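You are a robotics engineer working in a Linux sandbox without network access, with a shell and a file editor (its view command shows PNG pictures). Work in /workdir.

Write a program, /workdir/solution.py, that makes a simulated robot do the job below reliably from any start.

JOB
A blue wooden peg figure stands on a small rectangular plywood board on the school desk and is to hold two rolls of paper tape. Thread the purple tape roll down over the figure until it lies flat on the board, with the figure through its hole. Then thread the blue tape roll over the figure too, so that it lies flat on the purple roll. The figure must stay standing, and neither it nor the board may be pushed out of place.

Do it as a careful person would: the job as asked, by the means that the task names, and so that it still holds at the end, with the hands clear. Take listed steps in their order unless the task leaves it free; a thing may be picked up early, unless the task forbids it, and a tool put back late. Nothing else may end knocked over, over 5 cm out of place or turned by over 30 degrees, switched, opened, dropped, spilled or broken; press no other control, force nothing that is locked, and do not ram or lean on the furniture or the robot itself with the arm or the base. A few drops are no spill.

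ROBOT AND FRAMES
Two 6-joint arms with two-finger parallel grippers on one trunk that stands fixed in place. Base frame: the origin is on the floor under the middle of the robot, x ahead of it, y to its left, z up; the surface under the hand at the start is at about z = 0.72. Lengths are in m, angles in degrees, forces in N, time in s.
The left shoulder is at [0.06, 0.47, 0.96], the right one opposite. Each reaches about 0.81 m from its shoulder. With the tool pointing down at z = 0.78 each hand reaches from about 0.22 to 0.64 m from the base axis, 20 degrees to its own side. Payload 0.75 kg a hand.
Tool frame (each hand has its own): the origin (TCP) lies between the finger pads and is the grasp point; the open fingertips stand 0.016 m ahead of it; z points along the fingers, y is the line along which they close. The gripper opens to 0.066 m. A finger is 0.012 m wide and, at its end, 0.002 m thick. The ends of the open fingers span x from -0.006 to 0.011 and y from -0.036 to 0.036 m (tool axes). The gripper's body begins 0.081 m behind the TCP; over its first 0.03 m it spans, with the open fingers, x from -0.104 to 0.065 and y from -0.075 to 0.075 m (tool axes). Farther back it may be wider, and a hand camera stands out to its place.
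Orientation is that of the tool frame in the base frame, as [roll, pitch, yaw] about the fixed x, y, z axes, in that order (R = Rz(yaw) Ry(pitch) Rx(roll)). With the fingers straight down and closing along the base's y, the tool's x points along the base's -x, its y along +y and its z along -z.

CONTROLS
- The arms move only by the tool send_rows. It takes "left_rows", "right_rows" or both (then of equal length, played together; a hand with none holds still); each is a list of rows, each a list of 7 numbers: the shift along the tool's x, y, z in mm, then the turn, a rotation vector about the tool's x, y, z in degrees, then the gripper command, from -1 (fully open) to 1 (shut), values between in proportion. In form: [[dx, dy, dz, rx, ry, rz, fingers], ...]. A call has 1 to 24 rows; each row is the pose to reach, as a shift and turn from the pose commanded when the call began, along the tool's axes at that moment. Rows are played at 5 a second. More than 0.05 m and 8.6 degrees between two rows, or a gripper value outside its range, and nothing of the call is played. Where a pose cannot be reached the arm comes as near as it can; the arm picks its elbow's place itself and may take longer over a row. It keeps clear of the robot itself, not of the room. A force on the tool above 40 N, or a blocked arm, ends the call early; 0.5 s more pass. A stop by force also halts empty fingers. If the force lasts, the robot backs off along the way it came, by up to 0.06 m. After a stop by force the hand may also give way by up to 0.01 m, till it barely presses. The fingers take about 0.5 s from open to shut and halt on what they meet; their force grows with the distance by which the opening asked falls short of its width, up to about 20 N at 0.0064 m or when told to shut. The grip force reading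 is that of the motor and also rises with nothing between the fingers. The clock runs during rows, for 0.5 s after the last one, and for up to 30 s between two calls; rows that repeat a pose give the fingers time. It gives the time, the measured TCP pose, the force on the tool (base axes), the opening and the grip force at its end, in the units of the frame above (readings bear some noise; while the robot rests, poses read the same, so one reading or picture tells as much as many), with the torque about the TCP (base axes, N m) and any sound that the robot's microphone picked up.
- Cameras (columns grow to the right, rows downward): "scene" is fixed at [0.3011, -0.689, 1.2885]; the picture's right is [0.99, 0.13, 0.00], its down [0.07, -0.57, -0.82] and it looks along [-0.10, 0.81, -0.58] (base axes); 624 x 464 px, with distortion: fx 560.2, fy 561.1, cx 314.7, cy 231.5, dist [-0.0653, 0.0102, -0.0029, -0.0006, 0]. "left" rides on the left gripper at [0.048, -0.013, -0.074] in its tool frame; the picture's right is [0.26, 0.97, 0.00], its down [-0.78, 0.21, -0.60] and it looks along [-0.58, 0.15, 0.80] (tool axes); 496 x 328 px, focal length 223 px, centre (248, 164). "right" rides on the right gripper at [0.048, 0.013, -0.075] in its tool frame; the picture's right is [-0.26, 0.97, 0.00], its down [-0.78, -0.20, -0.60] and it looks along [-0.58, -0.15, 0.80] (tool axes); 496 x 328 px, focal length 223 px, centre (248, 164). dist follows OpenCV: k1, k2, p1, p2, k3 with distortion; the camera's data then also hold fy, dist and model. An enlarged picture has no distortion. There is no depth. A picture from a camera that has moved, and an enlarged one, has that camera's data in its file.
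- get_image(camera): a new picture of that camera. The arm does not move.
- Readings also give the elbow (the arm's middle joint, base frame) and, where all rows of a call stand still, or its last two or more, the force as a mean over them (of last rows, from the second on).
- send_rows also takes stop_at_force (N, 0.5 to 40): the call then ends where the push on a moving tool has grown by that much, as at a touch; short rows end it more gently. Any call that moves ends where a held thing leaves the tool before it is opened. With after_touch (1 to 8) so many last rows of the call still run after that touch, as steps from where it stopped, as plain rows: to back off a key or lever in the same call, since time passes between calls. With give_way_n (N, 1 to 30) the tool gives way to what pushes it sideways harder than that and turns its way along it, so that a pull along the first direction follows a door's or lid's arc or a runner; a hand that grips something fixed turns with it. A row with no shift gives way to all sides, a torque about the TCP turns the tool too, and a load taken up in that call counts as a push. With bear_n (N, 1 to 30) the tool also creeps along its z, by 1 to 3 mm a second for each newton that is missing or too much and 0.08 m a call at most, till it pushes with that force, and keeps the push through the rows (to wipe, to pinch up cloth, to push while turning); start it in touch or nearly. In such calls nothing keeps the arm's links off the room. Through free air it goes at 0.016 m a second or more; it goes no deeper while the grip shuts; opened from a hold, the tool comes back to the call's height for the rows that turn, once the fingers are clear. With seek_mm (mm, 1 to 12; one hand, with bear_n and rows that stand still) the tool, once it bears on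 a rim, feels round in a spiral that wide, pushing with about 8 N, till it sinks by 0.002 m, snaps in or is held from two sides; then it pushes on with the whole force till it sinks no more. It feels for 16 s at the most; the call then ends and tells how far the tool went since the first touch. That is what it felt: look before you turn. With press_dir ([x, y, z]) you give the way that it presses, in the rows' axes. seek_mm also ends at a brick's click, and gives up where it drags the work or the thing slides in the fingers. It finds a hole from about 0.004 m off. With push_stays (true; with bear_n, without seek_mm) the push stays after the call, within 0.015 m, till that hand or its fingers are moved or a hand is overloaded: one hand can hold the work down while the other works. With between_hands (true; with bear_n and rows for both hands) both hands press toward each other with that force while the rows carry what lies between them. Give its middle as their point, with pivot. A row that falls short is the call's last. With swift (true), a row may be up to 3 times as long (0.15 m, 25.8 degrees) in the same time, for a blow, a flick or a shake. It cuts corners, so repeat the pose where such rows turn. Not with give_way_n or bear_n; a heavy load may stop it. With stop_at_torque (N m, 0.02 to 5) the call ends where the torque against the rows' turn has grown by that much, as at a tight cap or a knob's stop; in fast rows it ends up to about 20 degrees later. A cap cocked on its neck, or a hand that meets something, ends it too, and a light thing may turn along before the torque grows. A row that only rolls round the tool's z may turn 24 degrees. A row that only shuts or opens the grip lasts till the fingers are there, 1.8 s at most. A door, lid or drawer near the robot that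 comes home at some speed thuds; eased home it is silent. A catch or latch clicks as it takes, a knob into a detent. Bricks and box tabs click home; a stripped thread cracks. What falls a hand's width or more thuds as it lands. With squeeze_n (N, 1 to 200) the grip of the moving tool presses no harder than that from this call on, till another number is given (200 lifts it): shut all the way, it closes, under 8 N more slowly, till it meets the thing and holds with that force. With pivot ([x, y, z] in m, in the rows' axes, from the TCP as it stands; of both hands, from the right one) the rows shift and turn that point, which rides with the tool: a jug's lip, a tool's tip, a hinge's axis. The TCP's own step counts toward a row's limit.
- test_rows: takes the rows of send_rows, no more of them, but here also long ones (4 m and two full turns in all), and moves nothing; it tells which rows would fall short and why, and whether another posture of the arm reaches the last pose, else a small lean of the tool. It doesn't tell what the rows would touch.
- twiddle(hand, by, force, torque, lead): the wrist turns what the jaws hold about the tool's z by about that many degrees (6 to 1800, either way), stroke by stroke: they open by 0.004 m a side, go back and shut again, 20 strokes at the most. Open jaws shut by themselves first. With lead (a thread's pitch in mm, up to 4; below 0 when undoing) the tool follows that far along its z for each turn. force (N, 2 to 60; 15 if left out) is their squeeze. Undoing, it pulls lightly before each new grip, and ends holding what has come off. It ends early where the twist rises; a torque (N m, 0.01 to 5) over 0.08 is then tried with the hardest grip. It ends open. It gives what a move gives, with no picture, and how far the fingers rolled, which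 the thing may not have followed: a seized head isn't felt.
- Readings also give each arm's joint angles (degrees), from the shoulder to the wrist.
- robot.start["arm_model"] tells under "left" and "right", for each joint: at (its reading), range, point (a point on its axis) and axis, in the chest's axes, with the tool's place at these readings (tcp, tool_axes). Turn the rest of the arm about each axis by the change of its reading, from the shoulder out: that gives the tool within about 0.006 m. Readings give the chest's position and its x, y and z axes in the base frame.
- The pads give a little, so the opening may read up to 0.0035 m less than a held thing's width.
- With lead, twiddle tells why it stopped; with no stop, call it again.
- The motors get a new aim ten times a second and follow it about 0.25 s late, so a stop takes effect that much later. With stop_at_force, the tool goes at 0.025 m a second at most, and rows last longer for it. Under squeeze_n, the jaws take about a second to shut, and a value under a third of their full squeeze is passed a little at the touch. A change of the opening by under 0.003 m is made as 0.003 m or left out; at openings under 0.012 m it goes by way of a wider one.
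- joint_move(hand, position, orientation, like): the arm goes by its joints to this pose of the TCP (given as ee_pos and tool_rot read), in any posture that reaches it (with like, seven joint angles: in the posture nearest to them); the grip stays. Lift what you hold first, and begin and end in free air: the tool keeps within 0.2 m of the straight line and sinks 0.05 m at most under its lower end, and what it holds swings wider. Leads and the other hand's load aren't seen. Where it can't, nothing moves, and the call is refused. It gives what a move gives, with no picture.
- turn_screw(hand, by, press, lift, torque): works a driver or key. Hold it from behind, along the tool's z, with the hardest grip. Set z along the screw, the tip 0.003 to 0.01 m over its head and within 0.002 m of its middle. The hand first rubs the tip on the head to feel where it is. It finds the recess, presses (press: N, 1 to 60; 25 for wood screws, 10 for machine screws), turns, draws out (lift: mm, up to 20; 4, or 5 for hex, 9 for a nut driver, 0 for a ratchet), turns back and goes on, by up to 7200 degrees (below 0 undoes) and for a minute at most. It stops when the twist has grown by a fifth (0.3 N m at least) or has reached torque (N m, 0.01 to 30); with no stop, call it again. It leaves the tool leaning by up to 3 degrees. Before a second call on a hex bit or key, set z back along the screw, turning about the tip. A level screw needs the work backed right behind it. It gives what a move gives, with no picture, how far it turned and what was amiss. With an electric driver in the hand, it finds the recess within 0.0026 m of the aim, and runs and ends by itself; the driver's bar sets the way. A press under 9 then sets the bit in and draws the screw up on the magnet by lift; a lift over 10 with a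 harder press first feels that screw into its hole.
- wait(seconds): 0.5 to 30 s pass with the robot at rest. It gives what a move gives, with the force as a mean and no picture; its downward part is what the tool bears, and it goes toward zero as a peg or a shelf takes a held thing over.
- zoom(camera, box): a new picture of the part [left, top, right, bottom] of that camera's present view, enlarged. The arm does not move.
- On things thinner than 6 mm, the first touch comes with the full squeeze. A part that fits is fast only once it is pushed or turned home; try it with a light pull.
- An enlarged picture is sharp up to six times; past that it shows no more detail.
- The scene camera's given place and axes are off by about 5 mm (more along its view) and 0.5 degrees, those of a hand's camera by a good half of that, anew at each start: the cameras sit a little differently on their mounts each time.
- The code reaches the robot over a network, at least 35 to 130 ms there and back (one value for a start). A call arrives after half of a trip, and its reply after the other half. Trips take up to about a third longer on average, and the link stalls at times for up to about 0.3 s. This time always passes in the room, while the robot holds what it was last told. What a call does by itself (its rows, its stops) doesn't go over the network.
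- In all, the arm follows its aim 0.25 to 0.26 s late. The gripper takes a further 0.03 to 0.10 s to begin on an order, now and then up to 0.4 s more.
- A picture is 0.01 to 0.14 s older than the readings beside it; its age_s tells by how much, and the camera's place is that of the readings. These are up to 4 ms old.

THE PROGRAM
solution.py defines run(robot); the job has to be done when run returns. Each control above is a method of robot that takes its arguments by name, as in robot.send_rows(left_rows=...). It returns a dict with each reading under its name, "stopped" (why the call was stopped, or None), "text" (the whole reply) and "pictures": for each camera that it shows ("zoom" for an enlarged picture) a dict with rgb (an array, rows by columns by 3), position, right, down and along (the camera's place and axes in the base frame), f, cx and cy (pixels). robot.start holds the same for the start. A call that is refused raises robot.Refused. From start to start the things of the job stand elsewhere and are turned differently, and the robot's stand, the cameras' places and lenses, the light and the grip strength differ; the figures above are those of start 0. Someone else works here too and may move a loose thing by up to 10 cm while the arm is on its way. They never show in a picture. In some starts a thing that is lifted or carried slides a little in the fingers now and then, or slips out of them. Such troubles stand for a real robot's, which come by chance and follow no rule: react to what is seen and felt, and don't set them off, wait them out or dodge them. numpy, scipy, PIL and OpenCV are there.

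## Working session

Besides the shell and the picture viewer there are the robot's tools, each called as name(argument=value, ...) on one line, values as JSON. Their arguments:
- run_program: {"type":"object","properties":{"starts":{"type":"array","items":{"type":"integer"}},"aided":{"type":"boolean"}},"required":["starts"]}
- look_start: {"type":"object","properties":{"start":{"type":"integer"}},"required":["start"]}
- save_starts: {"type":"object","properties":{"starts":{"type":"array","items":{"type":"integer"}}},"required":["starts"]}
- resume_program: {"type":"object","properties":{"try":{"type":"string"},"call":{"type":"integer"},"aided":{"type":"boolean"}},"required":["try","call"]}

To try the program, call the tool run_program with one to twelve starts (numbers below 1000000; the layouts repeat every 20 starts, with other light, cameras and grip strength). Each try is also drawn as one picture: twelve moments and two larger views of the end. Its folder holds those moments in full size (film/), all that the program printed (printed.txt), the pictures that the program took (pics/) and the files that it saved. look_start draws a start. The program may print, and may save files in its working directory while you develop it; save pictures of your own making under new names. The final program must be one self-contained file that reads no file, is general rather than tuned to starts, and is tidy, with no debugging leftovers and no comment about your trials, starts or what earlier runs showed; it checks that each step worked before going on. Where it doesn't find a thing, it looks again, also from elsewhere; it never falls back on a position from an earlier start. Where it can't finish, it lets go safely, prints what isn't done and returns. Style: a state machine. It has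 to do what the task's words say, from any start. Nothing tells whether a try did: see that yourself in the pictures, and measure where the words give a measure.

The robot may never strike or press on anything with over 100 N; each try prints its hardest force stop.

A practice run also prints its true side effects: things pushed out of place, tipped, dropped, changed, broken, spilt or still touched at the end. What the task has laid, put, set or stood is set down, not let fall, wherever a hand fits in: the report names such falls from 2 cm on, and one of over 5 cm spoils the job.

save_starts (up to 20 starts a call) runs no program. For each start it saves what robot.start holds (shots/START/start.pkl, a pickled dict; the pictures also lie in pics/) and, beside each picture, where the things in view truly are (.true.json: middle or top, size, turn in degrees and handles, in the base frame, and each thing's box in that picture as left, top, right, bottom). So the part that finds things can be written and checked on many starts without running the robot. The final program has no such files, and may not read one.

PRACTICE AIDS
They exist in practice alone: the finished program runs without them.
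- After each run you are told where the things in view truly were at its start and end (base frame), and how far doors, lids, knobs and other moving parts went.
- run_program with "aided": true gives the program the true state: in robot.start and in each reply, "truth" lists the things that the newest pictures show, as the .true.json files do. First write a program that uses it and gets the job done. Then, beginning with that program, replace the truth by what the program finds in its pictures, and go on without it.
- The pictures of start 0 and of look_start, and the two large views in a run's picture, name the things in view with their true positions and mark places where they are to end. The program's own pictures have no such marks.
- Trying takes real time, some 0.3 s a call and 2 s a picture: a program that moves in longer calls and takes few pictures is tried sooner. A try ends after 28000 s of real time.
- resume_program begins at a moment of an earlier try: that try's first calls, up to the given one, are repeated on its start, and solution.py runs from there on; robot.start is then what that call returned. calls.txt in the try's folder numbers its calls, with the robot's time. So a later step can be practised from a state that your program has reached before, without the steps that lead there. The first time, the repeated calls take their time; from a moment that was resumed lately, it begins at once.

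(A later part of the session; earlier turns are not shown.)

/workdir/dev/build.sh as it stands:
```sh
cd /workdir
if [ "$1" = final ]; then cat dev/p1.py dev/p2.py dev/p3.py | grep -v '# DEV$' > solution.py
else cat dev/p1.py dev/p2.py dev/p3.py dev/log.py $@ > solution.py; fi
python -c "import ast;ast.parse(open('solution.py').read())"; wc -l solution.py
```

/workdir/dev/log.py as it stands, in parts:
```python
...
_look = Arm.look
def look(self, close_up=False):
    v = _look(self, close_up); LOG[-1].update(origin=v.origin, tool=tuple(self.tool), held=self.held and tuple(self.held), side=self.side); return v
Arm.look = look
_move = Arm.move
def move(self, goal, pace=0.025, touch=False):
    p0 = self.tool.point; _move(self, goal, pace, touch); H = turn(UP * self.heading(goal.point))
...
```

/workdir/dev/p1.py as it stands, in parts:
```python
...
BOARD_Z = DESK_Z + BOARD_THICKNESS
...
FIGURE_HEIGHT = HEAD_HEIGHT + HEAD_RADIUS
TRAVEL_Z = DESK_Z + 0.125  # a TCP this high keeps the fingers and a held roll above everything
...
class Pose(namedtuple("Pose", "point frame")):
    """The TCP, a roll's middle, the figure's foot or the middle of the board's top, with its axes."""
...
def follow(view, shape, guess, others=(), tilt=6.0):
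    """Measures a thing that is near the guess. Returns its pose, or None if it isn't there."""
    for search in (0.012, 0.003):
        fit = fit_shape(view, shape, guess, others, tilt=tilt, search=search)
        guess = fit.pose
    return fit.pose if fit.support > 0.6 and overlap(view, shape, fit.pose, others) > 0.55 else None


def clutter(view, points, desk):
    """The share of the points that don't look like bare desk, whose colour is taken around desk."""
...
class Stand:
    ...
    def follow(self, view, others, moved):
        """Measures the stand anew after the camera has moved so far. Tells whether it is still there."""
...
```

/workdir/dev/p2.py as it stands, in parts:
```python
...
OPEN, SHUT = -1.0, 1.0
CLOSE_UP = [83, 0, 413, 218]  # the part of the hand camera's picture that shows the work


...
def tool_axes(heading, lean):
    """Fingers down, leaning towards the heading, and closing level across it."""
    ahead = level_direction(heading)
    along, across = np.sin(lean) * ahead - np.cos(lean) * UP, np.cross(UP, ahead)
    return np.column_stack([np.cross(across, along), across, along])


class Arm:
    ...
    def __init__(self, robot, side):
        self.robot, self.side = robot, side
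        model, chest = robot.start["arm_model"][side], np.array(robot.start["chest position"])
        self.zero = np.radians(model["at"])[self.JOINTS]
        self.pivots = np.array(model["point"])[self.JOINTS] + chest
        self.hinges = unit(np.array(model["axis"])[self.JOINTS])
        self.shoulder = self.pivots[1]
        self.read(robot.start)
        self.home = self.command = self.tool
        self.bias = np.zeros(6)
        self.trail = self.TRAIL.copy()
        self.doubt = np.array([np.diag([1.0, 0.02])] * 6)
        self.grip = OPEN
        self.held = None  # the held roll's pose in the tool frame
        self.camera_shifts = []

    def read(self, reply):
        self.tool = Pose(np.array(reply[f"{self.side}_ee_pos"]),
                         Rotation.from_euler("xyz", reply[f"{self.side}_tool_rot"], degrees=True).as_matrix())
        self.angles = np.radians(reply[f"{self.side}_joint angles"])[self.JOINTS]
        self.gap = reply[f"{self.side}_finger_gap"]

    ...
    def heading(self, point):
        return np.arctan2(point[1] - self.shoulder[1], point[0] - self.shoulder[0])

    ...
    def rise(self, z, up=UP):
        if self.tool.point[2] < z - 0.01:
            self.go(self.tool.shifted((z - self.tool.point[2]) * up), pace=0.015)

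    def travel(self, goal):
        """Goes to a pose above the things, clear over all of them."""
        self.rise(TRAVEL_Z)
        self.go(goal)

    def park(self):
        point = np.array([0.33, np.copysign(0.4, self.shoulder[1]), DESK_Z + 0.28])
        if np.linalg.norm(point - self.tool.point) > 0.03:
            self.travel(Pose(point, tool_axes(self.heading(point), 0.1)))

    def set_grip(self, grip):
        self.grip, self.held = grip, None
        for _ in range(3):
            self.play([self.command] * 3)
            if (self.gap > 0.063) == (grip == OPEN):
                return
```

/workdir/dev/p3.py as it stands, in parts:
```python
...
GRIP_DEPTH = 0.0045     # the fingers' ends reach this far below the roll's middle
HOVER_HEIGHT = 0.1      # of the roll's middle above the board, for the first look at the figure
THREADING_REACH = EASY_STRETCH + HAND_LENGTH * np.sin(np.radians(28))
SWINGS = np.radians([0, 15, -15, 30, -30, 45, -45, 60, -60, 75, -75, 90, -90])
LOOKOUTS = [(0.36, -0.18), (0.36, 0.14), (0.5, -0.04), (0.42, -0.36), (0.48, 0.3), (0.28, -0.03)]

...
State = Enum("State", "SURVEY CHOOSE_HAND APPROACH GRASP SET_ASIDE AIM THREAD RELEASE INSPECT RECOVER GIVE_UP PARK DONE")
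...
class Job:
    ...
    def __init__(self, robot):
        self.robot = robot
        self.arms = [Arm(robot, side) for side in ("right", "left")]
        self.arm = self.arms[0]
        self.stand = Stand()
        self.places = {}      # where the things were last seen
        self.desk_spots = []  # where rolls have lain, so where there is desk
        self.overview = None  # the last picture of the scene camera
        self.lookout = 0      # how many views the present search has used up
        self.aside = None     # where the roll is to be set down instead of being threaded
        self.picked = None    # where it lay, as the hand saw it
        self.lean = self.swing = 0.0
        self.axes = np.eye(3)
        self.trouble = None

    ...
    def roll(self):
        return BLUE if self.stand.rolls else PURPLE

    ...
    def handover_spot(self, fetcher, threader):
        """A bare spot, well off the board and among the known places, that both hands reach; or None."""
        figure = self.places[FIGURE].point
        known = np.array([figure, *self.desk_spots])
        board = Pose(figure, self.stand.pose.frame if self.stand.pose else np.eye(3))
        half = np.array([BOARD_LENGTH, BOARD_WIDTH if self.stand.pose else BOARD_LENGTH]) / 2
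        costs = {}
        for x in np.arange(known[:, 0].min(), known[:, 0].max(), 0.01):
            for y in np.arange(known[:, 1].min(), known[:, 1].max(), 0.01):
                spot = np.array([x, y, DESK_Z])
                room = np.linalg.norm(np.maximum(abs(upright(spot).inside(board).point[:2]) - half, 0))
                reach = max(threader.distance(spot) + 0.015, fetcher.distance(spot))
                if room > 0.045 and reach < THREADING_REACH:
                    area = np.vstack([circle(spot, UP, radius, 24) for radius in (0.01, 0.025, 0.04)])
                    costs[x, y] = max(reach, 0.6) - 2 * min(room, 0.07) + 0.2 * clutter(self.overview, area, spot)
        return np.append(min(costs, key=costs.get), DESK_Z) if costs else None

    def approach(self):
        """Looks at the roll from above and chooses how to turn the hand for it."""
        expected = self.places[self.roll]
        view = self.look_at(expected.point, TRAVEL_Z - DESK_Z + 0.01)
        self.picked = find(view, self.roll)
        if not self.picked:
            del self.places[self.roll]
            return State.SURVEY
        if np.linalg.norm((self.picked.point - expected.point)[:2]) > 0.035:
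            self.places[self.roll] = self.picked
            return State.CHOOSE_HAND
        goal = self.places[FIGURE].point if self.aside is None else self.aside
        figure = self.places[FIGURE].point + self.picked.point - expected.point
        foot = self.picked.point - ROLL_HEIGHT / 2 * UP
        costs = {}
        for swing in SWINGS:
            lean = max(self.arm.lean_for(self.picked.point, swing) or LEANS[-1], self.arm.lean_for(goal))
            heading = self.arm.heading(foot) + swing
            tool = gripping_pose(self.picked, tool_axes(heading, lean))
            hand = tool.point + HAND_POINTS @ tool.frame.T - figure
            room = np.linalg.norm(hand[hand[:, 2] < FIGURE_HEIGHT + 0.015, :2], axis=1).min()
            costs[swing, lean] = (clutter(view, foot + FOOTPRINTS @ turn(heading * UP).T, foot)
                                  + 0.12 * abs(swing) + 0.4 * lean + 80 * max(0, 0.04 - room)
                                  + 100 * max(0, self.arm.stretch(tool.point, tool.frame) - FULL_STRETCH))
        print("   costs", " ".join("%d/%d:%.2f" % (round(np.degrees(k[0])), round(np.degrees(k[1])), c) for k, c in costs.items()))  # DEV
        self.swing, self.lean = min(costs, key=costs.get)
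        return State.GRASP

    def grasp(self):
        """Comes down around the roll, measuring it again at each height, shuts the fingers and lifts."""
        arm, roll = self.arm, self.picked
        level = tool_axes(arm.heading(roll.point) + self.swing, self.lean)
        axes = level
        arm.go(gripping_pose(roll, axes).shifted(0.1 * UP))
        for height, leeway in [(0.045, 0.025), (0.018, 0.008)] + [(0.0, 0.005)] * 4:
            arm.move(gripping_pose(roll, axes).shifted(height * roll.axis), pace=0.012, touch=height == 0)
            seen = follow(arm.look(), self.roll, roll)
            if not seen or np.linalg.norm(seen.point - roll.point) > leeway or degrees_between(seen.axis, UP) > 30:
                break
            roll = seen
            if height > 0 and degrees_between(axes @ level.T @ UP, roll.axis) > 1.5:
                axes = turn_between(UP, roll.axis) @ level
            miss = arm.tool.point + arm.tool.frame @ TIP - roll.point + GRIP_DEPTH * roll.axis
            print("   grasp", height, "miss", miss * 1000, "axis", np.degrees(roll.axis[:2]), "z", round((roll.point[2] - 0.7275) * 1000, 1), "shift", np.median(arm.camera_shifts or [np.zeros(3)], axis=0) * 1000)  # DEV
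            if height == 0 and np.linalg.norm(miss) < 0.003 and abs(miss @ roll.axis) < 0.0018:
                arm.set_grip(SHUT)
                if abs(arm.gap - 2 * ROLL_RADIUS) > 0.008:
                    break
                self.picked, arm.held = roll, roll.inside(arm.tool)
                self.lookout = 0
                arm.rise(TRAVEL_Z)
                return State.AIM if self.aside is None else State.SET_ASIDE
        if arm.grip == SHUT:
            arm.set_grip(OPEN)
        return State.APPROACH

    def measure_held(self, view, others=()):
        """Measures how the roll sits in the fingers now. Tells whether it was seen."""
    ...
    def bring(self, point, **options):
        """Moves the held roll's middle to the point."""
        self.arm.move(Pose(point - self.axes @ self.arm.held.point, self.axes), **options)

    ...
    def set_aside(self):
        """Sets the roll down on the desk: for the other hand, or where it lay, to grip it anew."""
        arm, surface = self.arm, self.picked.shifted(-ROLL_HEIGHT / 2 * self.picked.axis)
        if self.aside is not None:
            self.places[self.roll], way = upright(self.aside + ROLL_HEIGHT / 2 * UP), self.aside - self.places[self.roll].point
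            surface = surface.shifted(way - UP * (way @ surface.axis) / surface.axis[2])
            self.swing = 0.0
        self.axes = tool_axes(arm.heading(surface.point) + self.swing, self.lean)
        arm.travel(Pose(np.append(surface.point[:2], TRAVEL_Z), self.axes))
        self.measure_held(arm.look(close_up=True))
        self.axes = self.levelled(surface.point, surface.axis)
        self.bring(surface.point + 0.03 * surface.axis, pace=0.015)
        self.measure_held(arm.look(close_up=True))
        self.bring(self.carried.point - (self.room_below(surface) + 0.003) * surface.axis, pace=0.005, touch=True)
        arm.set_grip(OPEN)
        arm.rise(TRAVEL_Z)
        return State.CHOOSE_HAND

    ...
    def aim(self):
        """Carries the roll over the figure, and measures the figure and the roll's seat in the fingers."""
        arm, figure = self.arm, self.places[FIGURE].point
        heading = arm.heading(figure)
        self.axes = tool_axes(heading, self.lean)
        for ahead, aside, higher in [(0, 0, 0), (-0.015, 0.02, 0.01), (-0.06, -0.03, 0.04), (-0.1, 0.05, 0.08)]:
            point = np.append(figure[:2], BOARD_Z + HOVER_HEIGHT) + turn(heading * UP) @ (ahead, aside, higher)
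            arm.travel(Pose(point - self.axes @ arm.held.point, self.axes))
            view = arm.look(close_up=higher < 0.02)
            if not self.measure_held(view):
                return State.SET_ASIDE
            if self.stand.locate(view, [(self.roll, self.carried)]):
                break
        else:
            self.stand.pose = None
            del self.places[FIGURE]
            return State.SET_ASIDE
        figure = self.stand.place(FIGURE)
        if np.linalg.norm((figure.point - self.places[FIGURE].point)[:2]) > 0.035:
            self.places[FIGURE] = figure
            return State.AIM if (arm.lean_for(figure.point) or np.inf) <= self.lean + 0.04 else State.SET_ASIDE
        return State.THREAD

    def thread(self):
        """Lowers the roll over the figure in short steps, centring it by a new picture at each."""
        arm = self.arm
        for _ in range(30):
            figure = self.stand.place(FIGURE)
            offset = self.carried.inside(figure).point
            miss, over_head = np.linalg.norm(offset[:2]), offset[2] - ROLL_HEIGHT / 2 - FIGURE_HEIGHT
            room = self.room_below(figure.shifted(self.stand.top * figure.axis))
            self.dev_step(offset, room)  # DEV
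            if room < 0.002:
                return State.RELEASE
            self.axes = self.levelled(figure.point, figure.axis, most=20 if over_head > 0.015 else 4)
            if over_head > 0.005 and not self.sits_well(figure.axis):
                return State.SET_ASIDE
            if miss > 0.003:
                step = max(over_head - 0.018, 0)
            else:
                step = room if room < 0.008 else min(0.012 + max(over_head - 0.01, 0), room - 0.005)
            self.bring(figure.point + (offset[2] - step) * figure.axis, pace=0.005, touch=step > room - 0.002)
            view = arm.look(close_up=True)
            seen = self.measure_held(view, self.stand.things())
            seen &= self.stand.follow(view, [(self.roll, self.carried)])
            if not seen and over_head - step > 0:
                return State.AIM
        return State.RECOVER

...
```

View /workdir/pics/s.png

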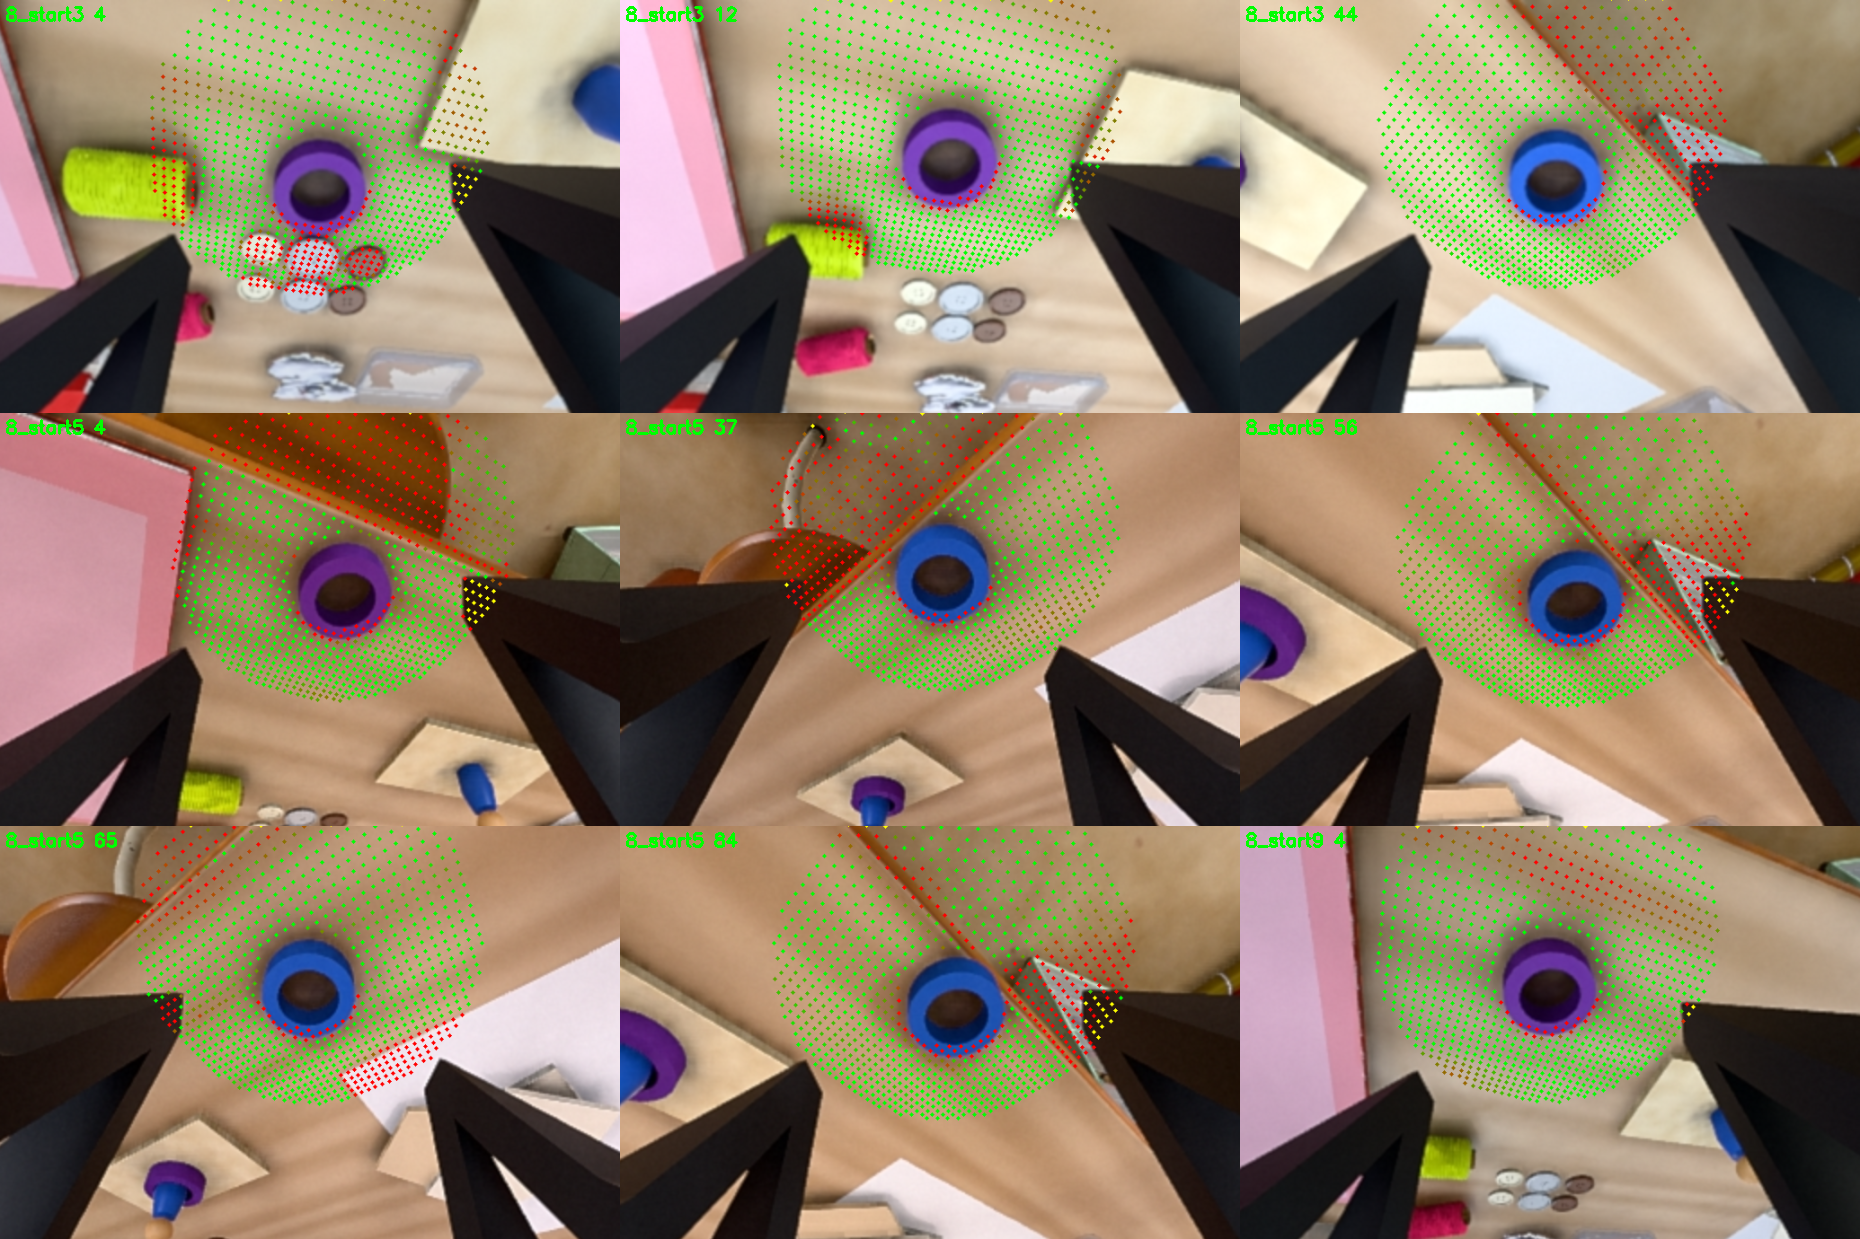

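```bash
cd /workdir; python - <<'E'
s=open('dev/p2.py').read()
s=s.replace('''CLOSE_UP = [83, 0, 413, 218]  # the part of the hand camera's picture that shows the work
''','''CLOSE_UP = np.array([83, 0, 413, 218])  # the part of the hand camera's picture that shows the work
''')
s=s.replace('''    def look(self, close_up=False):
        """A picture of the hand camera, whose place is corrected by where it sees the open fingertips."""
        if close_up:
            picture = self.robot.zoom(camera=self.side, box=CLOSE_UP)["pictures"]["zoom"]
''','''    def look(self, box=None):
        """A picture of the hand camera, whose place is corrected by where it sees the open fingertips."""
        if box is not None:
            picture = self.robot.zoom(camera=self.side, box=box.tolist())["pictures"]["zoom"]
''')
s=s.replace('''        self.shoulder = self.pivots[1]
''','''        self.shoulder = self.pivots[1]
        self.outward = int(np.sign(self.shoulder[1]))  # the sign of y on this arm's side
''')
s=s.replace("np.copysign(0.4, self.shoulder[1])","0.4 * self.outward")
open('dev/p2.py','w').write(s)

s=open('dev/p3.py').read()
s=s.replace("arm.look(close_up=True)","arm.look(CLOSE_UP)")
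s=s.replace('''HOVER_HEIGHT = 0.1      # of the roll's middle above the board, for the first look at the figure
''','')
s=s.replace('''LOOKOUTS = ''','''# Where the figure's middle is brought in the tool frame (y outwards) to see it past the held roll.
SIGHTS = np.array([(0.005, 0.06, 0.09), (0.0, -0.05, 0.095), (0.01, 0.1, 0.16), (-0.02, -0.08, 0.18)])
LOOKOUTS = ''')
old=s[s.index("        heading = arm.heading(figure)\n        self.axes"):s.index("            if not self.measure_held(view):\n                return State.SET_ASIDE")]
new='''        self.axes = tool_axes(arm.heading(figure), self.lean)
        for number, sight in enumerate(SIGHTS * (1, arm.outward, 1)):
            arm.travel(Pose(np.append(figure[:2], BOARD_Z + FIGURE_HEIGHT / 2) - self.axes @ sight, self.axes))
            view = arm.look(CLOSE_UP + arm.outward * np.array([60, 0, 60, 0]) if number == 0 else None)
'''
s=s.replace(old,new)
s=s.replace('''            self.bring(figure.point + (offset[2] - step) * figure.axis, pace=0.005, touch=step > room - 0.002)
''','''            self.bring(figure.point + (offset[2] - step) * figure.axis, pace=0.005 + miss / 8,
                       touch=step > room - 0.002)
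''')
s=s.replace("seen &= self.stand.follow(view, [(self.roll, self.carried)])","seen &= self.stand.follow(view, [(self.roll, self.carried)], moved=np.hypot(miss, step))")
s=s.replace('''                    costs[x, y] = max(reach, 0.6) - 2 * min(room, 0.07) + 0.2 * clutter(self.overview, area, spot)
''','''                    margin = min(room - 0.045, x - known[:, 0].min(), 0.025)
                    costs[x, y] = max(reach, 0.6) - 3 * margin + 0.2 * clutter(self.overview, area, spot)
''')
s=s.replace("for x in np.arange(known[:, 0].min(), known[:, 0].max(), 0.01):","for x in np.arange(known[:, 0].min(), known[:, 0].max(), 0.005):")
s=s.replace('''        self.lean = self.swing = 0.0
''','''        self.lean = self.swing = 0.0
        self.misses = Counter()  # the swings with which the hand has failed to get around the roll
''')
s=s.replace('''                                  + 0.12 * abs(swing) + 0.4 * lean + 80 * max(0, 0.04 - room)
''','''                                  + 0.12 * abs(swing) + 0.4 * lean + 80 * max(0, 0.04 - room)
                                  + sum(0.3 * count for missed, count in self.misses.items() if abs(missed - swing) < 0.3)
''')
s=s.replace('''                self.lookout = 0
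                arm.rise(TRAVEL_Z)
''','''                self.lookout = 0
                self.misses.clear()
                arm.rise(TRAVEL_Z)
''')
s=s.replace('''        if arm.grip == SHUT:
            arm.set_grip(OPEN)
        return State.APPROACH
''','''        self.misses[self.swing] += height == 0
        if arm.grip == SHUT:
            arm.set_grip(OPEN)
        return State.APPROACH
''')
open('dev/p3.py','w').write(s)
s=open('dev/log.py').read()
s=s.replace("def look(self, close_up=False):\n    v = _look(self, close_up)","def look(self, box=None):\n    v = _look(self, box)")
open('dev/log.py','w').write(s)
E
sh dev/build.sh
```

```text
1176 solution.py
```

run_program(starts=[2,8,10,11,12,13,14,15], aided=true)

```text
start 2: the program ran to its end; ended at 108 s after 79 calls; force stops 0; side effects: none; picture: runs/009_start2/film.png
truly, at the start (base frame, m): paper tape roll middle [0.294, -0.22, 0.727], turned -30.0 degrees; plywood plaque middle [0.41, -0.11, 0.724], turned -90.0 degrees; paper tape roll middle [0.298, -0.016, 0.727], turned 6.0 degrees; wooden peg figure middle [0.41, -0.11, 0.758], turned -90.0 degrees; plywood offcut middle [0.508, 0.109, 0.729], turned -115.0 degrees; plywood offcut middle [0.531, 0.131, 0.735], turned -39.0 degrees; plywood offcut middle [0.52, 0.122, 0.723], turned -70.0 degrees; drawing paper middle [0.545, 0.168, 0.72], its own corners [[0.397, 0.273, 0.721], [0.396, 0.063, 0.721], [0.693, 0.063, 0.72], [0.694, 0.273, 0.72]], 100% lying open; twine reel middle [0.492, -0.315, 0.736], turned -86.0 degrees; button middle [0.532, -0.18, 0.722], turned -96.0 degrees; pink paper middle [0.43, -0.48, 0.732], its own corners [[0.288, -0.383, 0.732], [0.292, -0.582, 0.732], [0.572, -0.578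, 0.732], [0.568, -0.378, 0.732]], 100% lying open; pink folder middle [0.425, -0.48, 0.726], turned -88.0 degrees; button middle [0.534, -0.216, 0.722], turned -99.0 degrees; button middle [0.568, -0.183, 0.722], turned -76.0 degrees; button middle [0.568, -0.214, 0.722], turned -93.0 degrees; button middle [0.531, -0.248, 0.722], turned -73.0 degrees
truly, at the end (base frame, m): paper tape roll middle [0.411, -0.11, 0.735], turned -23.0 degrees; plywood plaque middle [0.41, -0.11, 0.724], turned -90.0 degrees; paper tape roll middle [0.411, -0.111, 0.75], turned 34.0 degrees; stapler arm middle [0.464, 0.456, 0.835], turned to -0.0 degrees (shut 0.0, open 16.0); stapler middle [0.465, 0.458, 0.803], turned -112.0 degrees; plywood star middle [0.388, 0.456, 0.726], turned -68.0 degrees; clear box middle [0.45, 0.458, 0.754], turned -90.0 degrees; pink paper middle [0.43, -0.48, 0.732], its own corners [[0.288, -0.383, 0.732], [0.292, -0.582, 0.732], [0.572, -0.578, 0.732], [0.568, -0.378, 0.732]], 100% lying open; pink folder middle [0.425, -0.48, 0.726], turned -88.0 degrees; clear bead case lid middle [0.558, 0.338, 0.803], turned to -0.0 degrees (shut 0.0, open 105.0); clear box middle [0.495, 0.338, 0.754], turned -90.0 degrees; twine reel middle [0.492, -0.315, 0.736], turned -86.0 degrees; wooden bead middle [0.52, 0.36, 0.735], turned -66.0 degrees; wooden bead middle [0.52, 0.339, 0.735], turned -102.0 degrees; wooden bead middle [0.523, 0.316, 0.735], turned -77.0 degrees; wooden bead middle [0.546, 0.362, 0.735], turned -111.0 degrees
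truly, parts that move: stapler arm turns from 0 (shut) to 16 (open) degrees: -0 at the start, -0 to -0 on the way, -0 at the end; clear bead case lid turns from 0 (shut) to 105 (open) degrees: -0 at the start, -0 to -0 on the way, -0 at the end
surv choo appr gras(p,r) aim thre rele insp choo appr gras(b,r) appr choo appr gras(b,r) aim thre rele insp park [Done: both rolls lie flat around the standing figure.] [calls 79 time 107.7 cpu 10 Fmax 22]

start 8: the program ran to its end; ended at 151 s after 99 calls; force stops 0; side effects: none; picture: runs/009_start8/film.png
truly, at the start (base frame, m): paper tape roll middle [0.384, -0.152, 0.727], turned -123.0 degrees; plywood plaque middle [0.51, -0.01, 0.724], turned -90.0 degrees; paper tape roll middle [0.438, 0.161, 0.727], turned -86.0 degrees; wooden peg figure middle [0.51, -0.01, 0.758], turned -90.0 degrees; twine reel middle [0.592, -0.215, 0.736], turned -86.0 degrees; plywood offcut middle [0.608, 0.209, 0.729], turned -115.0 degrees; plywood offcut middle [0.631, 0.231, 0.735], turned -39.0 degrees; plywood offcut middle [0.62, 0.222, 0.723], turned -70.0 degrees; button middle [0.631, -0.148, 0.722], turned -73.0 degrees; button middle [0.634, -0.116, 0.722], turned -99.0 degrees; button middle [0.632, -0.081, 0.722], turned -96.0 degrees; pink paper middle [0.53, -0.38, 0.732], its own corners [[0.388, -0.283, 0.732], [0.392, -0.482, 0.732], [0.672, -0.478, 0.732], [0.668, -0.278, 0.732]], 100% lying open; drawing paper middle [0.645, 0.268, 0.72], its own corners [[0.497, 0.373, 0.721], [0.497, 0.163, 0.721], [0.794, 0.163, 0.72], [0.794, 0.373, 0.72]], 100% lying open; pink folder middle [0.525, -0.38, 0.726], turned -88.0 degrees; button middle [0.666, -0.148, 0.722], turned -90.0 degrees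; clear bead case lid middle [0.658, 0.438, 0.803], turned to -0.0 degrees (shut 0.0, open 105.0)
truly, at the end (base frame, m): paper tape roll middle [0.51, -0.01, 0.735], turned -111.0 degrees; plywood plaque middle [0.51, -0.01, 0.724], turned -90.0 degrees; paper tape roll middle [0.511, -0.008, 0.75], turned -168.0 degrees; pink paper middle [0.53, -0.38, 0.732], its own corners [[0.388, -0.283, 0.732], [0.392, -0.482, 0.732], [0.672, -0.478, 0.732], [0.668, -0.278, 0.732]], 100% lying open; pink folder middle [0.525, -0.38, 0.726], turned -88.0 degrees; clear box middle [0.595, 0.438, 0.754], turned -90.0 degrees; clear box middle [0.55, 0.558, 0.754], turned -90.0 degrees; wooden bead middle [0.62, 0.46, 0.735], turned -66.0 degrees; twine reel middle [0.592, -0.215, 0.736], turned -86.0 degrees; clear bead case middle [0.66, 0.438, 0.761], turned -90.0 degrees; plywood offcut middle [0.608, 0.209, 0.729], turned -115.0 degrees; plywood offcut middle [0.631, 0.231, 0.735], turned -39.0 degrees; plywood offcut middle [0.62, 0.222, 0.723], turned -70.0 degrees
truly, parts that move: clear bead case lid turns from 0 (shut) to 105 (open) degrees: -0 at the start, -0 to -0 on the way, -0 at the end; stapler arm turns from 0 (shut) to 16 (open) degrees: -0 at the start, -0 to -0 on the way, -0 at the end; stool seat turns from 0 (shut) to 3600 (open) degrees: -0 at the start, -0 to -0 on the way, -0 at the end
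surv choo appr gras(p,r) appr choo appr gras(p,r) aim thre rele insp choo appr gras(b,l) set_ choo appr gras(b,r) aim thre rele insp park [Done: both rolls lie flat around the standing figure.] [calls 99 time 151.0 cpu 9 Fmax 24]

start 10: the program ran to its end; ended at 107 s after 72 calls; force stops 0; side effects: none; picture: runs/009_start10/film.png
truly, at the start (base frame, m): paper tape roll middle [0.471, -0.202, 0.727], turned 44.0 degrees; plywood plaque middle [0.46, -0.01, 0.724], turned -90.0 degrees; paper tape roll middle [0.345, 0.08, 0.727], turned 134.0 degrees; wooden peg figure middle [0.46, -0.01, 0.758], turned -90.0 degrees; twine reel middle [0.542, -0.215, 0.736], turned -86.0 degrees; plywood offcut middle [0.558, 0.209, 0.729], turned -115.0 degrees; plywood offcut middle [0.581, 0.231, 0.735], turned -39.0 degrees; plywood offcut middle [0.57, 0.222, 0.723], turned -70.0 degrees; button middle [0.581, -0.147, 0.722], turned -72.0 degrees; pink paper middle [0.48, -0.38, 0.732], its own corners [[0.338, -0.282, 0.732], [0.342, -0.482, 0.732], [0.622, -0.478, 0.732], [0.618, -0.278, 0.732]], 100% lying open; button middle [0.584, -0.116, 0.722], turned -99.0 degrees; pink folder middle [0.475, -0.38, 0.726], turned -88.0 degrees; button middle [0.582, -0.08, 0.722], turned -96.0 degrees; button middle [0.616, -0.147, 0.722], turned -90.0 degrees; button middle [0.618, -0.114, 0.722], turned -93.0 degrees; lamp shade middle [0.728, -0.155, 1.164], turned to 0.0 degrees (shut -50.0, open 50.0)
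truly, at the end (base frame, m): paper tape roll middle [0.459, -0.012, 0.735], turned 61.0 degrees; plywood plaque middle [0.46, -0.01, 0.724], turned -90.0 degrees; paper tape roll middle [0.458, -0.011, 0.75], turned 104.0 degrees; pink paper middle [0.48, -0.38, 0.732], its own corners [[0.338, -0.282, 0.732], [0.342, -0.482, 0.732], [0.622, -0.478, 0.732], [0.618, -0.278, 0.732]], 100% lying open; pink folder middle [0.475, -0.38, 0.726], turned -88.0 degrees; stapler middle [0.515, 0.558, 0.803], turned -112.0 degrees; plywood star middle [0.437, 0.556, 0.726], turned -68.0 degrees; clear box middle [0.545, 0.438, 0.754], turned -90.0 degrees; clear bead case lid middle [0.608, 0.438, 0.803], turned to -0.0 degrees (shut 0.0, open 105.0); clear box middle [0.5, 0.558, 0.754], turned -90.0 degrees; wooden bead middle [0.57, 0.439, 0.735], turned -102.0 degrees; wooden bead middle [0.573, 0.416, 0.735], turned -77.0 degrees; wooden bead middle [0.57, 0.46, 0.735], turned -66.0 degrees; clear bead case middle [0.61, 0.438, 0.761], turned -90.0 degrees; wooden bead middle [0.598, 0.414, 0.735], turned -85.0 degrees; wooden bead middle [0.597, 0.438, 0.735], turned -70.0 degrees
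truly, parts that move: lamp shade turns from -50 (shut) to 50 (open) degrees: 0 at the start, 0 to 0 on the way, 0 at the end; stapler arm turns from 0 (shut) to 16 (open) degrees: -0 at the start, -0 to -0 on the way, -0 at the end; clear bead case lid turns from 0 (shut) to 105 (open) degrees: -0 at the start, -0 to -0 on the way, -0 at the end
surv choo appr gras(p,r) aim thre rele insp choo appr gras(b,l) aim thre rele insp park [Done: both rolls lie flat around the standing figure.] [calls 72 time 106.3 cpu 9 Fmax 27]

start 11: the program ran to its end; ended at 132 s after 89 calls; force stops 0; side effects: none; picture: runs/009_start11/film.png
truly, at the start (base frame, m): paper tape roll middle [0.442, -0.119, 0.727], turned -178.0 degrees; plywood plaque middle [0.51, -0.01, 0.724], turned -90.0 degrees; paper tape roll middle [0.424, 0.085, 0.727], turned -90.0 degrees; wooden peg figure middle [0.51, -0.01, 0.758], turned -90.0 degrees; plywood offcut middle [0.608, 0.209, 0.729], turned -115.0 degrees; plywood offcut middle [0.631, 0.231, 0.735], turned -39.0 degrees; plywood offcut middle [0.62, 0.222, 0.723], turned -70.0 degrees; drawing paper middle [0.645, 0.268, 0.72], its own corners [[0.497, 0.373, 0.721], [0.497, 0.163, 0.721], [0.794, 0.163, 0.72], [0.794, 0.373, 0.72]], 100% lying open; twine reel middle [0.592, -0.215, 0.736], turned -86.0 degrees; clear box middle [0.595, 0.438, 0.754], turned -90.0 degrees; button middle [0.632, -0.081, 0.722], turned -96.0 degrees; clear bead case lid middle [0.658, 0.438, 0.803], turned to -0.0 degrees (shut 0.0, open 105.0); button middle [0.634, -0.116, 0.722], turned -99.0 degrees; button middle [0.668, -0.083, 0.722], turned -76.0 degrees; button middle [0.631, -0.148, 0.722], turned -73.0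 degrees
truly, at the end (base frame, m): paper tape roll middle [0.511, -0.008, 0.735], turned -175.0 degrees; plywood plaque middle [0.51, -0.01, 0.724], turned -90.0 degrees; paper tape roll middle [0.51, -0.01, 0.75], turned -83.0 degrees; pink paper middle [0.53, -0.38, 0.732], its own corners [[0.388, -0.283, 0.732], [0.392, -0.482, 0.732], [0.672, -0.478, 0.732], [0.668, -0.278, 0.732]], 100% lying open; pink folder middle [0.525, -0.38, 0.726], turned -88.0 degrees; twine reel middle [0.592, -0.215, 0.736], turned -86.0 degrees; plywood offcut middle [0.608, 0.209, 0.729], turned -115.0 degrees; plywood offcut middle [0.631, 0.231, 0.735], turned -39.0 degrees; plywood offcut middle [0.62, 0.222, 0.723], turned -70.0 degrees; drawing paper middle [0.645, 0.268, 0.72], its own corners [[0.497, 0.373, 0.721], [0.497, 0.163, 0.721], [0.794, 0.163, 0.72], [0.794, 0.373, 0.72]], 100% lying open
truly, parts that move: clear bead case lid turns from 0 (shut) to 105 (open) degrees: -0 at the start, -0 to -0 on the way, -0 at the end; stapler arm turns from 0 (shut) to 16 (open) degrees: -0 at the start, -0 to -0 on the way, -0 at the end
surv choo appr gras(p,r) aim thre rele insp choo appr gras(b,l) set_ choo appr gras(b,r) aim thre rele insp park [Done: both rolls lie flat around the standing figure.] [calls 89 time 131.8 cpu 10 Fmax 25]

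start 12: the program ran to its end; ended at 109 s after 78 calls; force stops 0; side effects: none; picture: runs/009_start12/film.png
truly, at the start (base frame, m): paper tape roll middle [0.453, -0.199, 0.727], turned 134.0 degrees; plywood plaque middle [0.46, -0.01, 0.724], turned -90.0 degrees; paper tape roll middle [0.366, 0.115, 0.727], turned 29.0 degrees; wooden peg figure middle [0.46, -0.01, 0.758], turned -90.0 degrees; twine reel middle [0.542, -0.215, 0.736], turned -86.0 degrees; button middle [0.581, -0.147, 0.722], turned -72.0 degrees; button middle [0.584, -0.116, 0.722], turned -99.0 degrees; button middle [0.582, -0.08, 0.722], turned -96.0 degrees; pink paper middle [0.48, -0.38, 0.732], its own corners [[0.338, -0.282, 0.732], [0.342, -0.482, 0.732], [0.622, -0.478, 0.732], [0.618, -0.278, 0.732]], 100% lying open; button middle [0.616, -0.147, 0.722], turned -90.0 degrees; pink folder middle [0.475, -0.38, 0.726], turned -88.0 degrees; button middle [0.618, -0.114, 0.722], turned -93.0 degrees; button middle [0.618, -0.083, 0.722], turned -76.0 degrees; twine reel middle [0.643, -0.202, 0.736], turned -65.0 degrees; plywood offcut middle [0.558, 0.209, 0.729], turned -115.0 degrees; plywood offcut middle [0.581, 0.231, 0.735], turned -39.0 degrees
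truly, at the end (base frame, m): paper tape roll middle [0.459, -0.01, 0.735], turned 114.0 degrees; plywood plaque middle [0.46, -0.01, 0.724], turned -90.0 degrees; paper tape roll middle [0.461, -0.01, 0.75], turned 25.0 degrees; pink paper middle [0.48, -0.38, 0.732], its own corners [[0.338, -0.282, 0.732], [0.342, -0.482, 0.732], [0.622, -0.478, 0.732], [0.618, -0.278, 0.732]], 100% lying open; pink folder middle [0.475, -0.38, 0.726], turned -88.0 degrees; stapler middle [0.515, 0.558, 0.803], turned -112.0 degrees; plywood star middle [0.437, 0.556, 0.726], turned -68.0 degrees; clear box middle [0.545, 0.438, 0.754], turned -90.0 degrees; clear bead case lid middle [0.608, 0.438, 0.803], turned to -0.0 degrees (shut 0.0, open 105.0); clear box middle [0.5, 0.558, 0.754], turned -90.0 degrees; wooden bead middle [0.573, 0.416, 0.735], turned -77.0 degrees; wooden bead middle [0.57, 0.439, 0.735], turned -102.0 degrees; wooden bead middle [0.57, 0.46, 0.735], turned -66.0 degrees; clear bead case middle [0.61, 0.438, 0.761], turned -90.0 degrees; wooden bead middle [0.598, 0.414, 0.735], turned -85.0 degrees; wooden bead middle [0.597, 0.438, 0.735], turned -70.0 degrees
truly, parts that move: clear bead case lid turns from 0 (shut) to 105 (open) degrees: -0 at the start, -0 to -0 on the way, -0 at the end; stapler arm turns from 0 (shut) to 16 (open) degrees: -0 at the start, -0 to -0 on the way, -0 at the end
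surv choo appr gras(p,r) appr choo appr gras(p,r) aim thre rele insp choo appr gras(b,l) aim thre rele insp park [Done: both rolls lie flat around the standing figure.] [calls 78 time 109.2 cpu 10 Fmax 33]

start 13: the program ran to its end; ended at 97 s after 74 calls; force stops 0; side effects: none; picture: runs/009_start13/film.png
truly, at the start (base frame, m): paper tape roll middle [0.352, -0.267, 0.727], turned 177.0 degrees; plywood plaque middle [0.46, -0.06, 0.724], turned -90.0 degrees; paper tape roll middle [0.343, -0.02, 0.727], turned -8.0 degrees; pink paper middle [0.48, -0.43, 0.732], its own corners [[0.338, -0.333, 0.732], [0.342, -0.532, 0.732], [0.622, -0.528, 0.732], [0.618, -0.328, 0.732]], 100% lying open; pink folder middle [0.475, -0.43, 0.726], turned -88.0 degrees; wooden peg figure middle [0.46, -0.06, 0.758], turned -90.0 degrees; twine reel middle [0.542, -0.265, 0.736], turned -86.0 degrees; lamp arm middle [0.726, -0.556, 1.069], turned to -0.0 degrees (shut -25.0, open 15.0); lamp boom middle [0.727, -0.385, 1.225], turned to -0.1 degrees (shut -20.0, open 35.0); plywood offcut middle [0.558, 0.159, 0.729], turned -115.0 degrees; twine reel middle [0.643, -0.252, 0.736], turned -65.0 degrees; lamp shade middle [0.728, -0.205, 1.164], turned to 0.0 degrees (shut -50.0, open 50.0); button middle [0.581, -0.198, 0.722], turned -73.0 degrees; plywood offcut middle [0.581, 0.181, 0.735], turned -39.0 degrees; plywood offcut middle [0.57, 0.172, 0.723], turned -70.0 degrees; button middle [0.616, -0.198, 0.722], turned -90.0 degrees
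truly, at the end (base frame, m): paper tape roll middle [0.459, -0.062, 0.735], turned -172.0 degrees; plywood plaque middle [0.46, -0.06, 0.724], turned -90.0 degrees; paper tape roll middle [0.46, -0.059, 0.75], turned 25.0 degrees; stapler arm middle [0.514, 0.506, 0.835], turned to -0.0 degrees (shut 0.0, open 16.0); stapler middle [0.515, 0.508, 0.803], turned -112.0 degrees; pink paper middle [0.48, -0.43, 0.732], its own corners [[0.338, -0.333, 0.732], [0.342, -0.532, 0.732], [0.622, -0.528, 0.732], [0.618, -0.328, 0.732]], 100% lying open; pink folder middle [0.475, -0.43, 0.726], turned -88.0 degrees; plywood star middle [0.438, 0.506, 0.726], turned -68.0 degrees; clear box middle [0.5, 0.508, 0.754], turned -90.0 degrees; clear box middle [0.545, 0.388, 0.754], turned -90.0 degrees; clear bead case lid middle [0.608, 0.388, 0.803], turned to -0.0 degrees (shut 0.0, open 105.0); wooden bead middle [0.57, 0.41, 0.735], turned -66.0 degrees; wooden bead middle [0.57, 0.389, 0.735], turned -102.0 degrees; wooden bead middle [0.573, 0.366, 0.735], turned -77.0 degrees; twine reel middle [0.542, -0.265, 0.736], turned -86.0 degrees; clear bead case middle [0.61, 0.388, 0.761], turned -90.0 degrees
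truly, parts that move: lamp arm turns from -25 (shut) to 15 (open) degrees: -0 at the start, -0 to -0 on the way, -0 at the end; lamp boom turns from -20 (shut) to 35 (open) degrees: -0.1 at the start, -0.1 to -0.1 on the way, -0.1 at the end; lamp shade turns from -50 (shut) to 50 (open) degrees: 0 at the start, 0 to 0 on the way, 0 at the end; stapler arm turns from 0 (shut) to 16 (open) degrees: -0 at the start, -0 to -0 on the way, -0 at the end; clear bead case lid turns from 0 (shut) to 105 (open) degrees: -0 at the start, -0 to -0 on the way, -0 at the end
surv choo appr gras(p,r) aim thre rele insp choo appr gras(b,r) aim thre rele insp park [Done: both rolls lie flat around the standing figure.] [calls 74 time 97.3 cpu 10 Fmax 27]

start 14: the program ran to its end; ended at 102 s after 72 calls; force stops 0; side effects: none; picture: runs/009_start14/film.png
truly, at the start (base frame, m): paper tape roll middle [0.35, -0.122, 0.727], turned 150.0 degrees; plywood plaque middle [0.46, -0.01, 0.724], turned -90.0 degrees; paper tape roll middle [0.386, 0.114, 0.727], turned 74.0 degrees; wooden peg figure middle [0.46, -0.01, 0.758], turned -90.0 degrees; twine reel middle [0.542, -0.215, 0.736], turned -86.0 degrees; button middle [0.581, -0.147, 0.722], turned -72.0 degrees; button middle [0.584, -0.116, 0.722], turned -99.0 degrees; button middle [0.582, -0.08, 0.722], turned -96.0 degrees; plywood offcut middle [0.558, 0.209, 0.729], turned -115.0 degrees; button middle [0.616, -0.147, 0.722], turned -90.0 degrees; pink paper middle [0.48, -0.38, 0.732], its own corners [[0.338, -0.282, 0.732], [0.342, -0.482, 0.732], [0.622, -0.478, 0.732], [0.618, -0.278, 0.732]], 100% lying open; button middle [0.618, -0.114, 0.722], turned -93.0 degrees; pink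 folder middle [0.475, -0.38, 0.726], turned -88.0 degrees; button middle [0.618, -0.083, 0.722], turned -76.0 degrees; plywood offcut middle [0.581, 0.231, 0.735], turned -39.0 degrees; plywood offcut middle [0.57, 0.222, 0.723], turned -70.0 degrees
truly, at the end (base frame, m): paper tape roll middle [0.461, -0.007, 0.735], turned 164.0 degrees; plywood plaque middle [0.46, -0.01, 0.724], turned -90.0 degrees; paper tape roll middle [0.463, -0.009, 0.75], turned 68.0 degrees; pink paper middle [0.48, -0.38, 0.732], its own corners [[0.338, -0.282, 0.732], [0.342, -0.482, 0.732], [0.622, -0.478, 0.732], [0.618, -0.278, 0.732]], 100% lying open; pink folder middle [0.475, -0.38, 0.726], turned -88.0 degrees; twine reel middle [0.542, -0.215, 0.736], turned -86.0 degrees; plywood offcut middle [0.581, 0.231, 0.735], turned -39.0 degrees; plywood offcut middle [0.558, 0.209, 0.729], turned -115.0 degrees; plywood offcut middle [0.57, 0.222, 0.723], turned -70.0 degrees; drawing paper middle [0.595, 0.268, 0.72], its own corners [[0.447, 0.373, 0.721], [0.446, 0.163, 0.721], [0.743, 0.163, 0.72], [0.743, 0.373, 0.72]], 100% lying open; lamp arm middle [0.726, -0.506, 1.069], turned to -0.0 degrees (shut -25.0, open 15.0)
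truly, parts that move: clear bead case lid turns from 0 (shut) to 105 (open) degrees: -0 at the start, -0 to -0 on the way, -0 at the end; stool seat turns from 0 (shut) to 3600 (open) degrees: -0 at the start, -0 to -0 on the way, -0 at the end; lamp arm turns from -25 (shut) to 15 (open) degrees: -0 at the start, -0 to -0 on the way, -0 at the end
surv choo appr gras(p,r) aim thre rele insp choo appr gras(b,l) aim thre rele insp park [Done: both rolls lie flat around the standing figure.] [calls 72 time 101.5 cpu 9 Fmax 29]

start 15: the program ran to its end; ended at 134 s after 88 calls; force stops 0; side effects: none; picture: runs/009_start15/film.png
truly, at the start (base frame, m): paper tape roll middle [0.364, -0.233, 0.727], turned 52.0 degrees; plywood plaque middle [0.46, -0.06, 0.724], turned -90.0 degrees; paper tape roll middle [0.343, 0.146, 0.727], turned -26.0 degrees; twine reel middle [0.542, -0.265, 0.736], turned -86.0 degrees; wooden peg figure middle [0.46, -0.06, 0.758], turned -90.0 degrees; pink paper middle [0.48, -0.43, 0.732], its own corners [[0.338, -0.332, 0.732], [0.342, -0.532, 0.732], [0.622, -0.528, 0.732], [0.618, -0.328, 0.732]], 100% lying open; pink folder middle [0.475, -0.43, 0.726], turned -88.0 degrees; button middle [0.581, -0.197, 0.722], turned -72.0 degrees; button middle [0.584, -0.166, 0.722], turned -99.0 degrees; button middle [0.582, -0.13, 0.722], turned -96.0 degrees; button middle [0.616, -0.197, 0.722], turned -90.0 degrees; twine reel middle [0.643, -0.252, 0.736], turned -65.0 degrees; button middle [0.618, -0.164, 0.722], turned -93.0 degrees; button middle [0.618, -0.133, 0.722], turned -76.0 degrees; lamp shade middle [0.728, -0.205, 1.164], turned to 0.0 degrees (shut -50.0, open 50.0); crumpled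 foil middle [0.704, -0.143, 0.734], turned -87.0 degrees
truly, at the end (base frame, m): paper tape roll middle [0.46, -0.059, 0.735], turned 78.0 degrees; plywood plaque middle [0.46, -0.06, 0.724], turned -90.0 degrees; paper tape roll middle [0.46, -0.06, 0.75], turned -91.0 degrees; stapler arm middle [0.514, 0.506, 0.835], turned to -0.0 degrees (shut 0.0, open 16.0); stapler middle [0.515, 0.508, 0.803], turned -112.0 degrees; pink paper middle [0.48, -0.43, 0.732], its own corners [[0.338, -0.332, 0.732], [0.342, -0.532, 0.732], [0.622, -0.528, 0.732], [0.618, -0.328, 0.732]], 100% lying open; pink folder middle [0.475, -0.43, 0.726], turned -88.0 degrees; plywood star middle [0.437, 0.506, 0.726], turned -68.0 degrees; clear box middle [0.5, 0.508, 0.754], turned -90.0 degrees; clear box middle [0.545, 0.388, 0.754], turned -90.0 degrees; clear bead case lid middle [0.608, 0.388, 0.803], turned to -0.0 degrees (shut 0.0, open 105.0); wooden bead middle [0.57, 0.41, 0.735], turned -66.0 degrees; wooden bead middle [0.57, 0.389, 0.735], turned -102.0 degrees; wooden bead middle [0.573, 0.366, 0.735], turned -77.0 degrees; twine reel middle [0.542, -0.265, 0.736], turned -86.0 degrees; clear bead case middle [0.61, 0.388, 0.761], turned -90.0 degrees
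truly, parts that move: lamp shade turns from -50 (shut) to 50 (open) degrees: 0 at the start, 0 to 0 on the way, 0 at the end; stapler arm turns from 0 (shut) to 16 (open) degrees: -0 at the start, -0 to -0 on the way, -0 at the end; clear bead case lid turns from 0 (shut) to 105 (open) degrees: -0 at the start, -0 to -0 on the way, -0 at the end
surv choo appr gras(p,r) aim thre rele insp choo appr gras(b,l) set_ choo appr gras(b,r) aim thre rele insp park [Done: both rolls lie flat around the standing figure.] [calls 88 time 133.9 cpu 12 Fmax 24]
```

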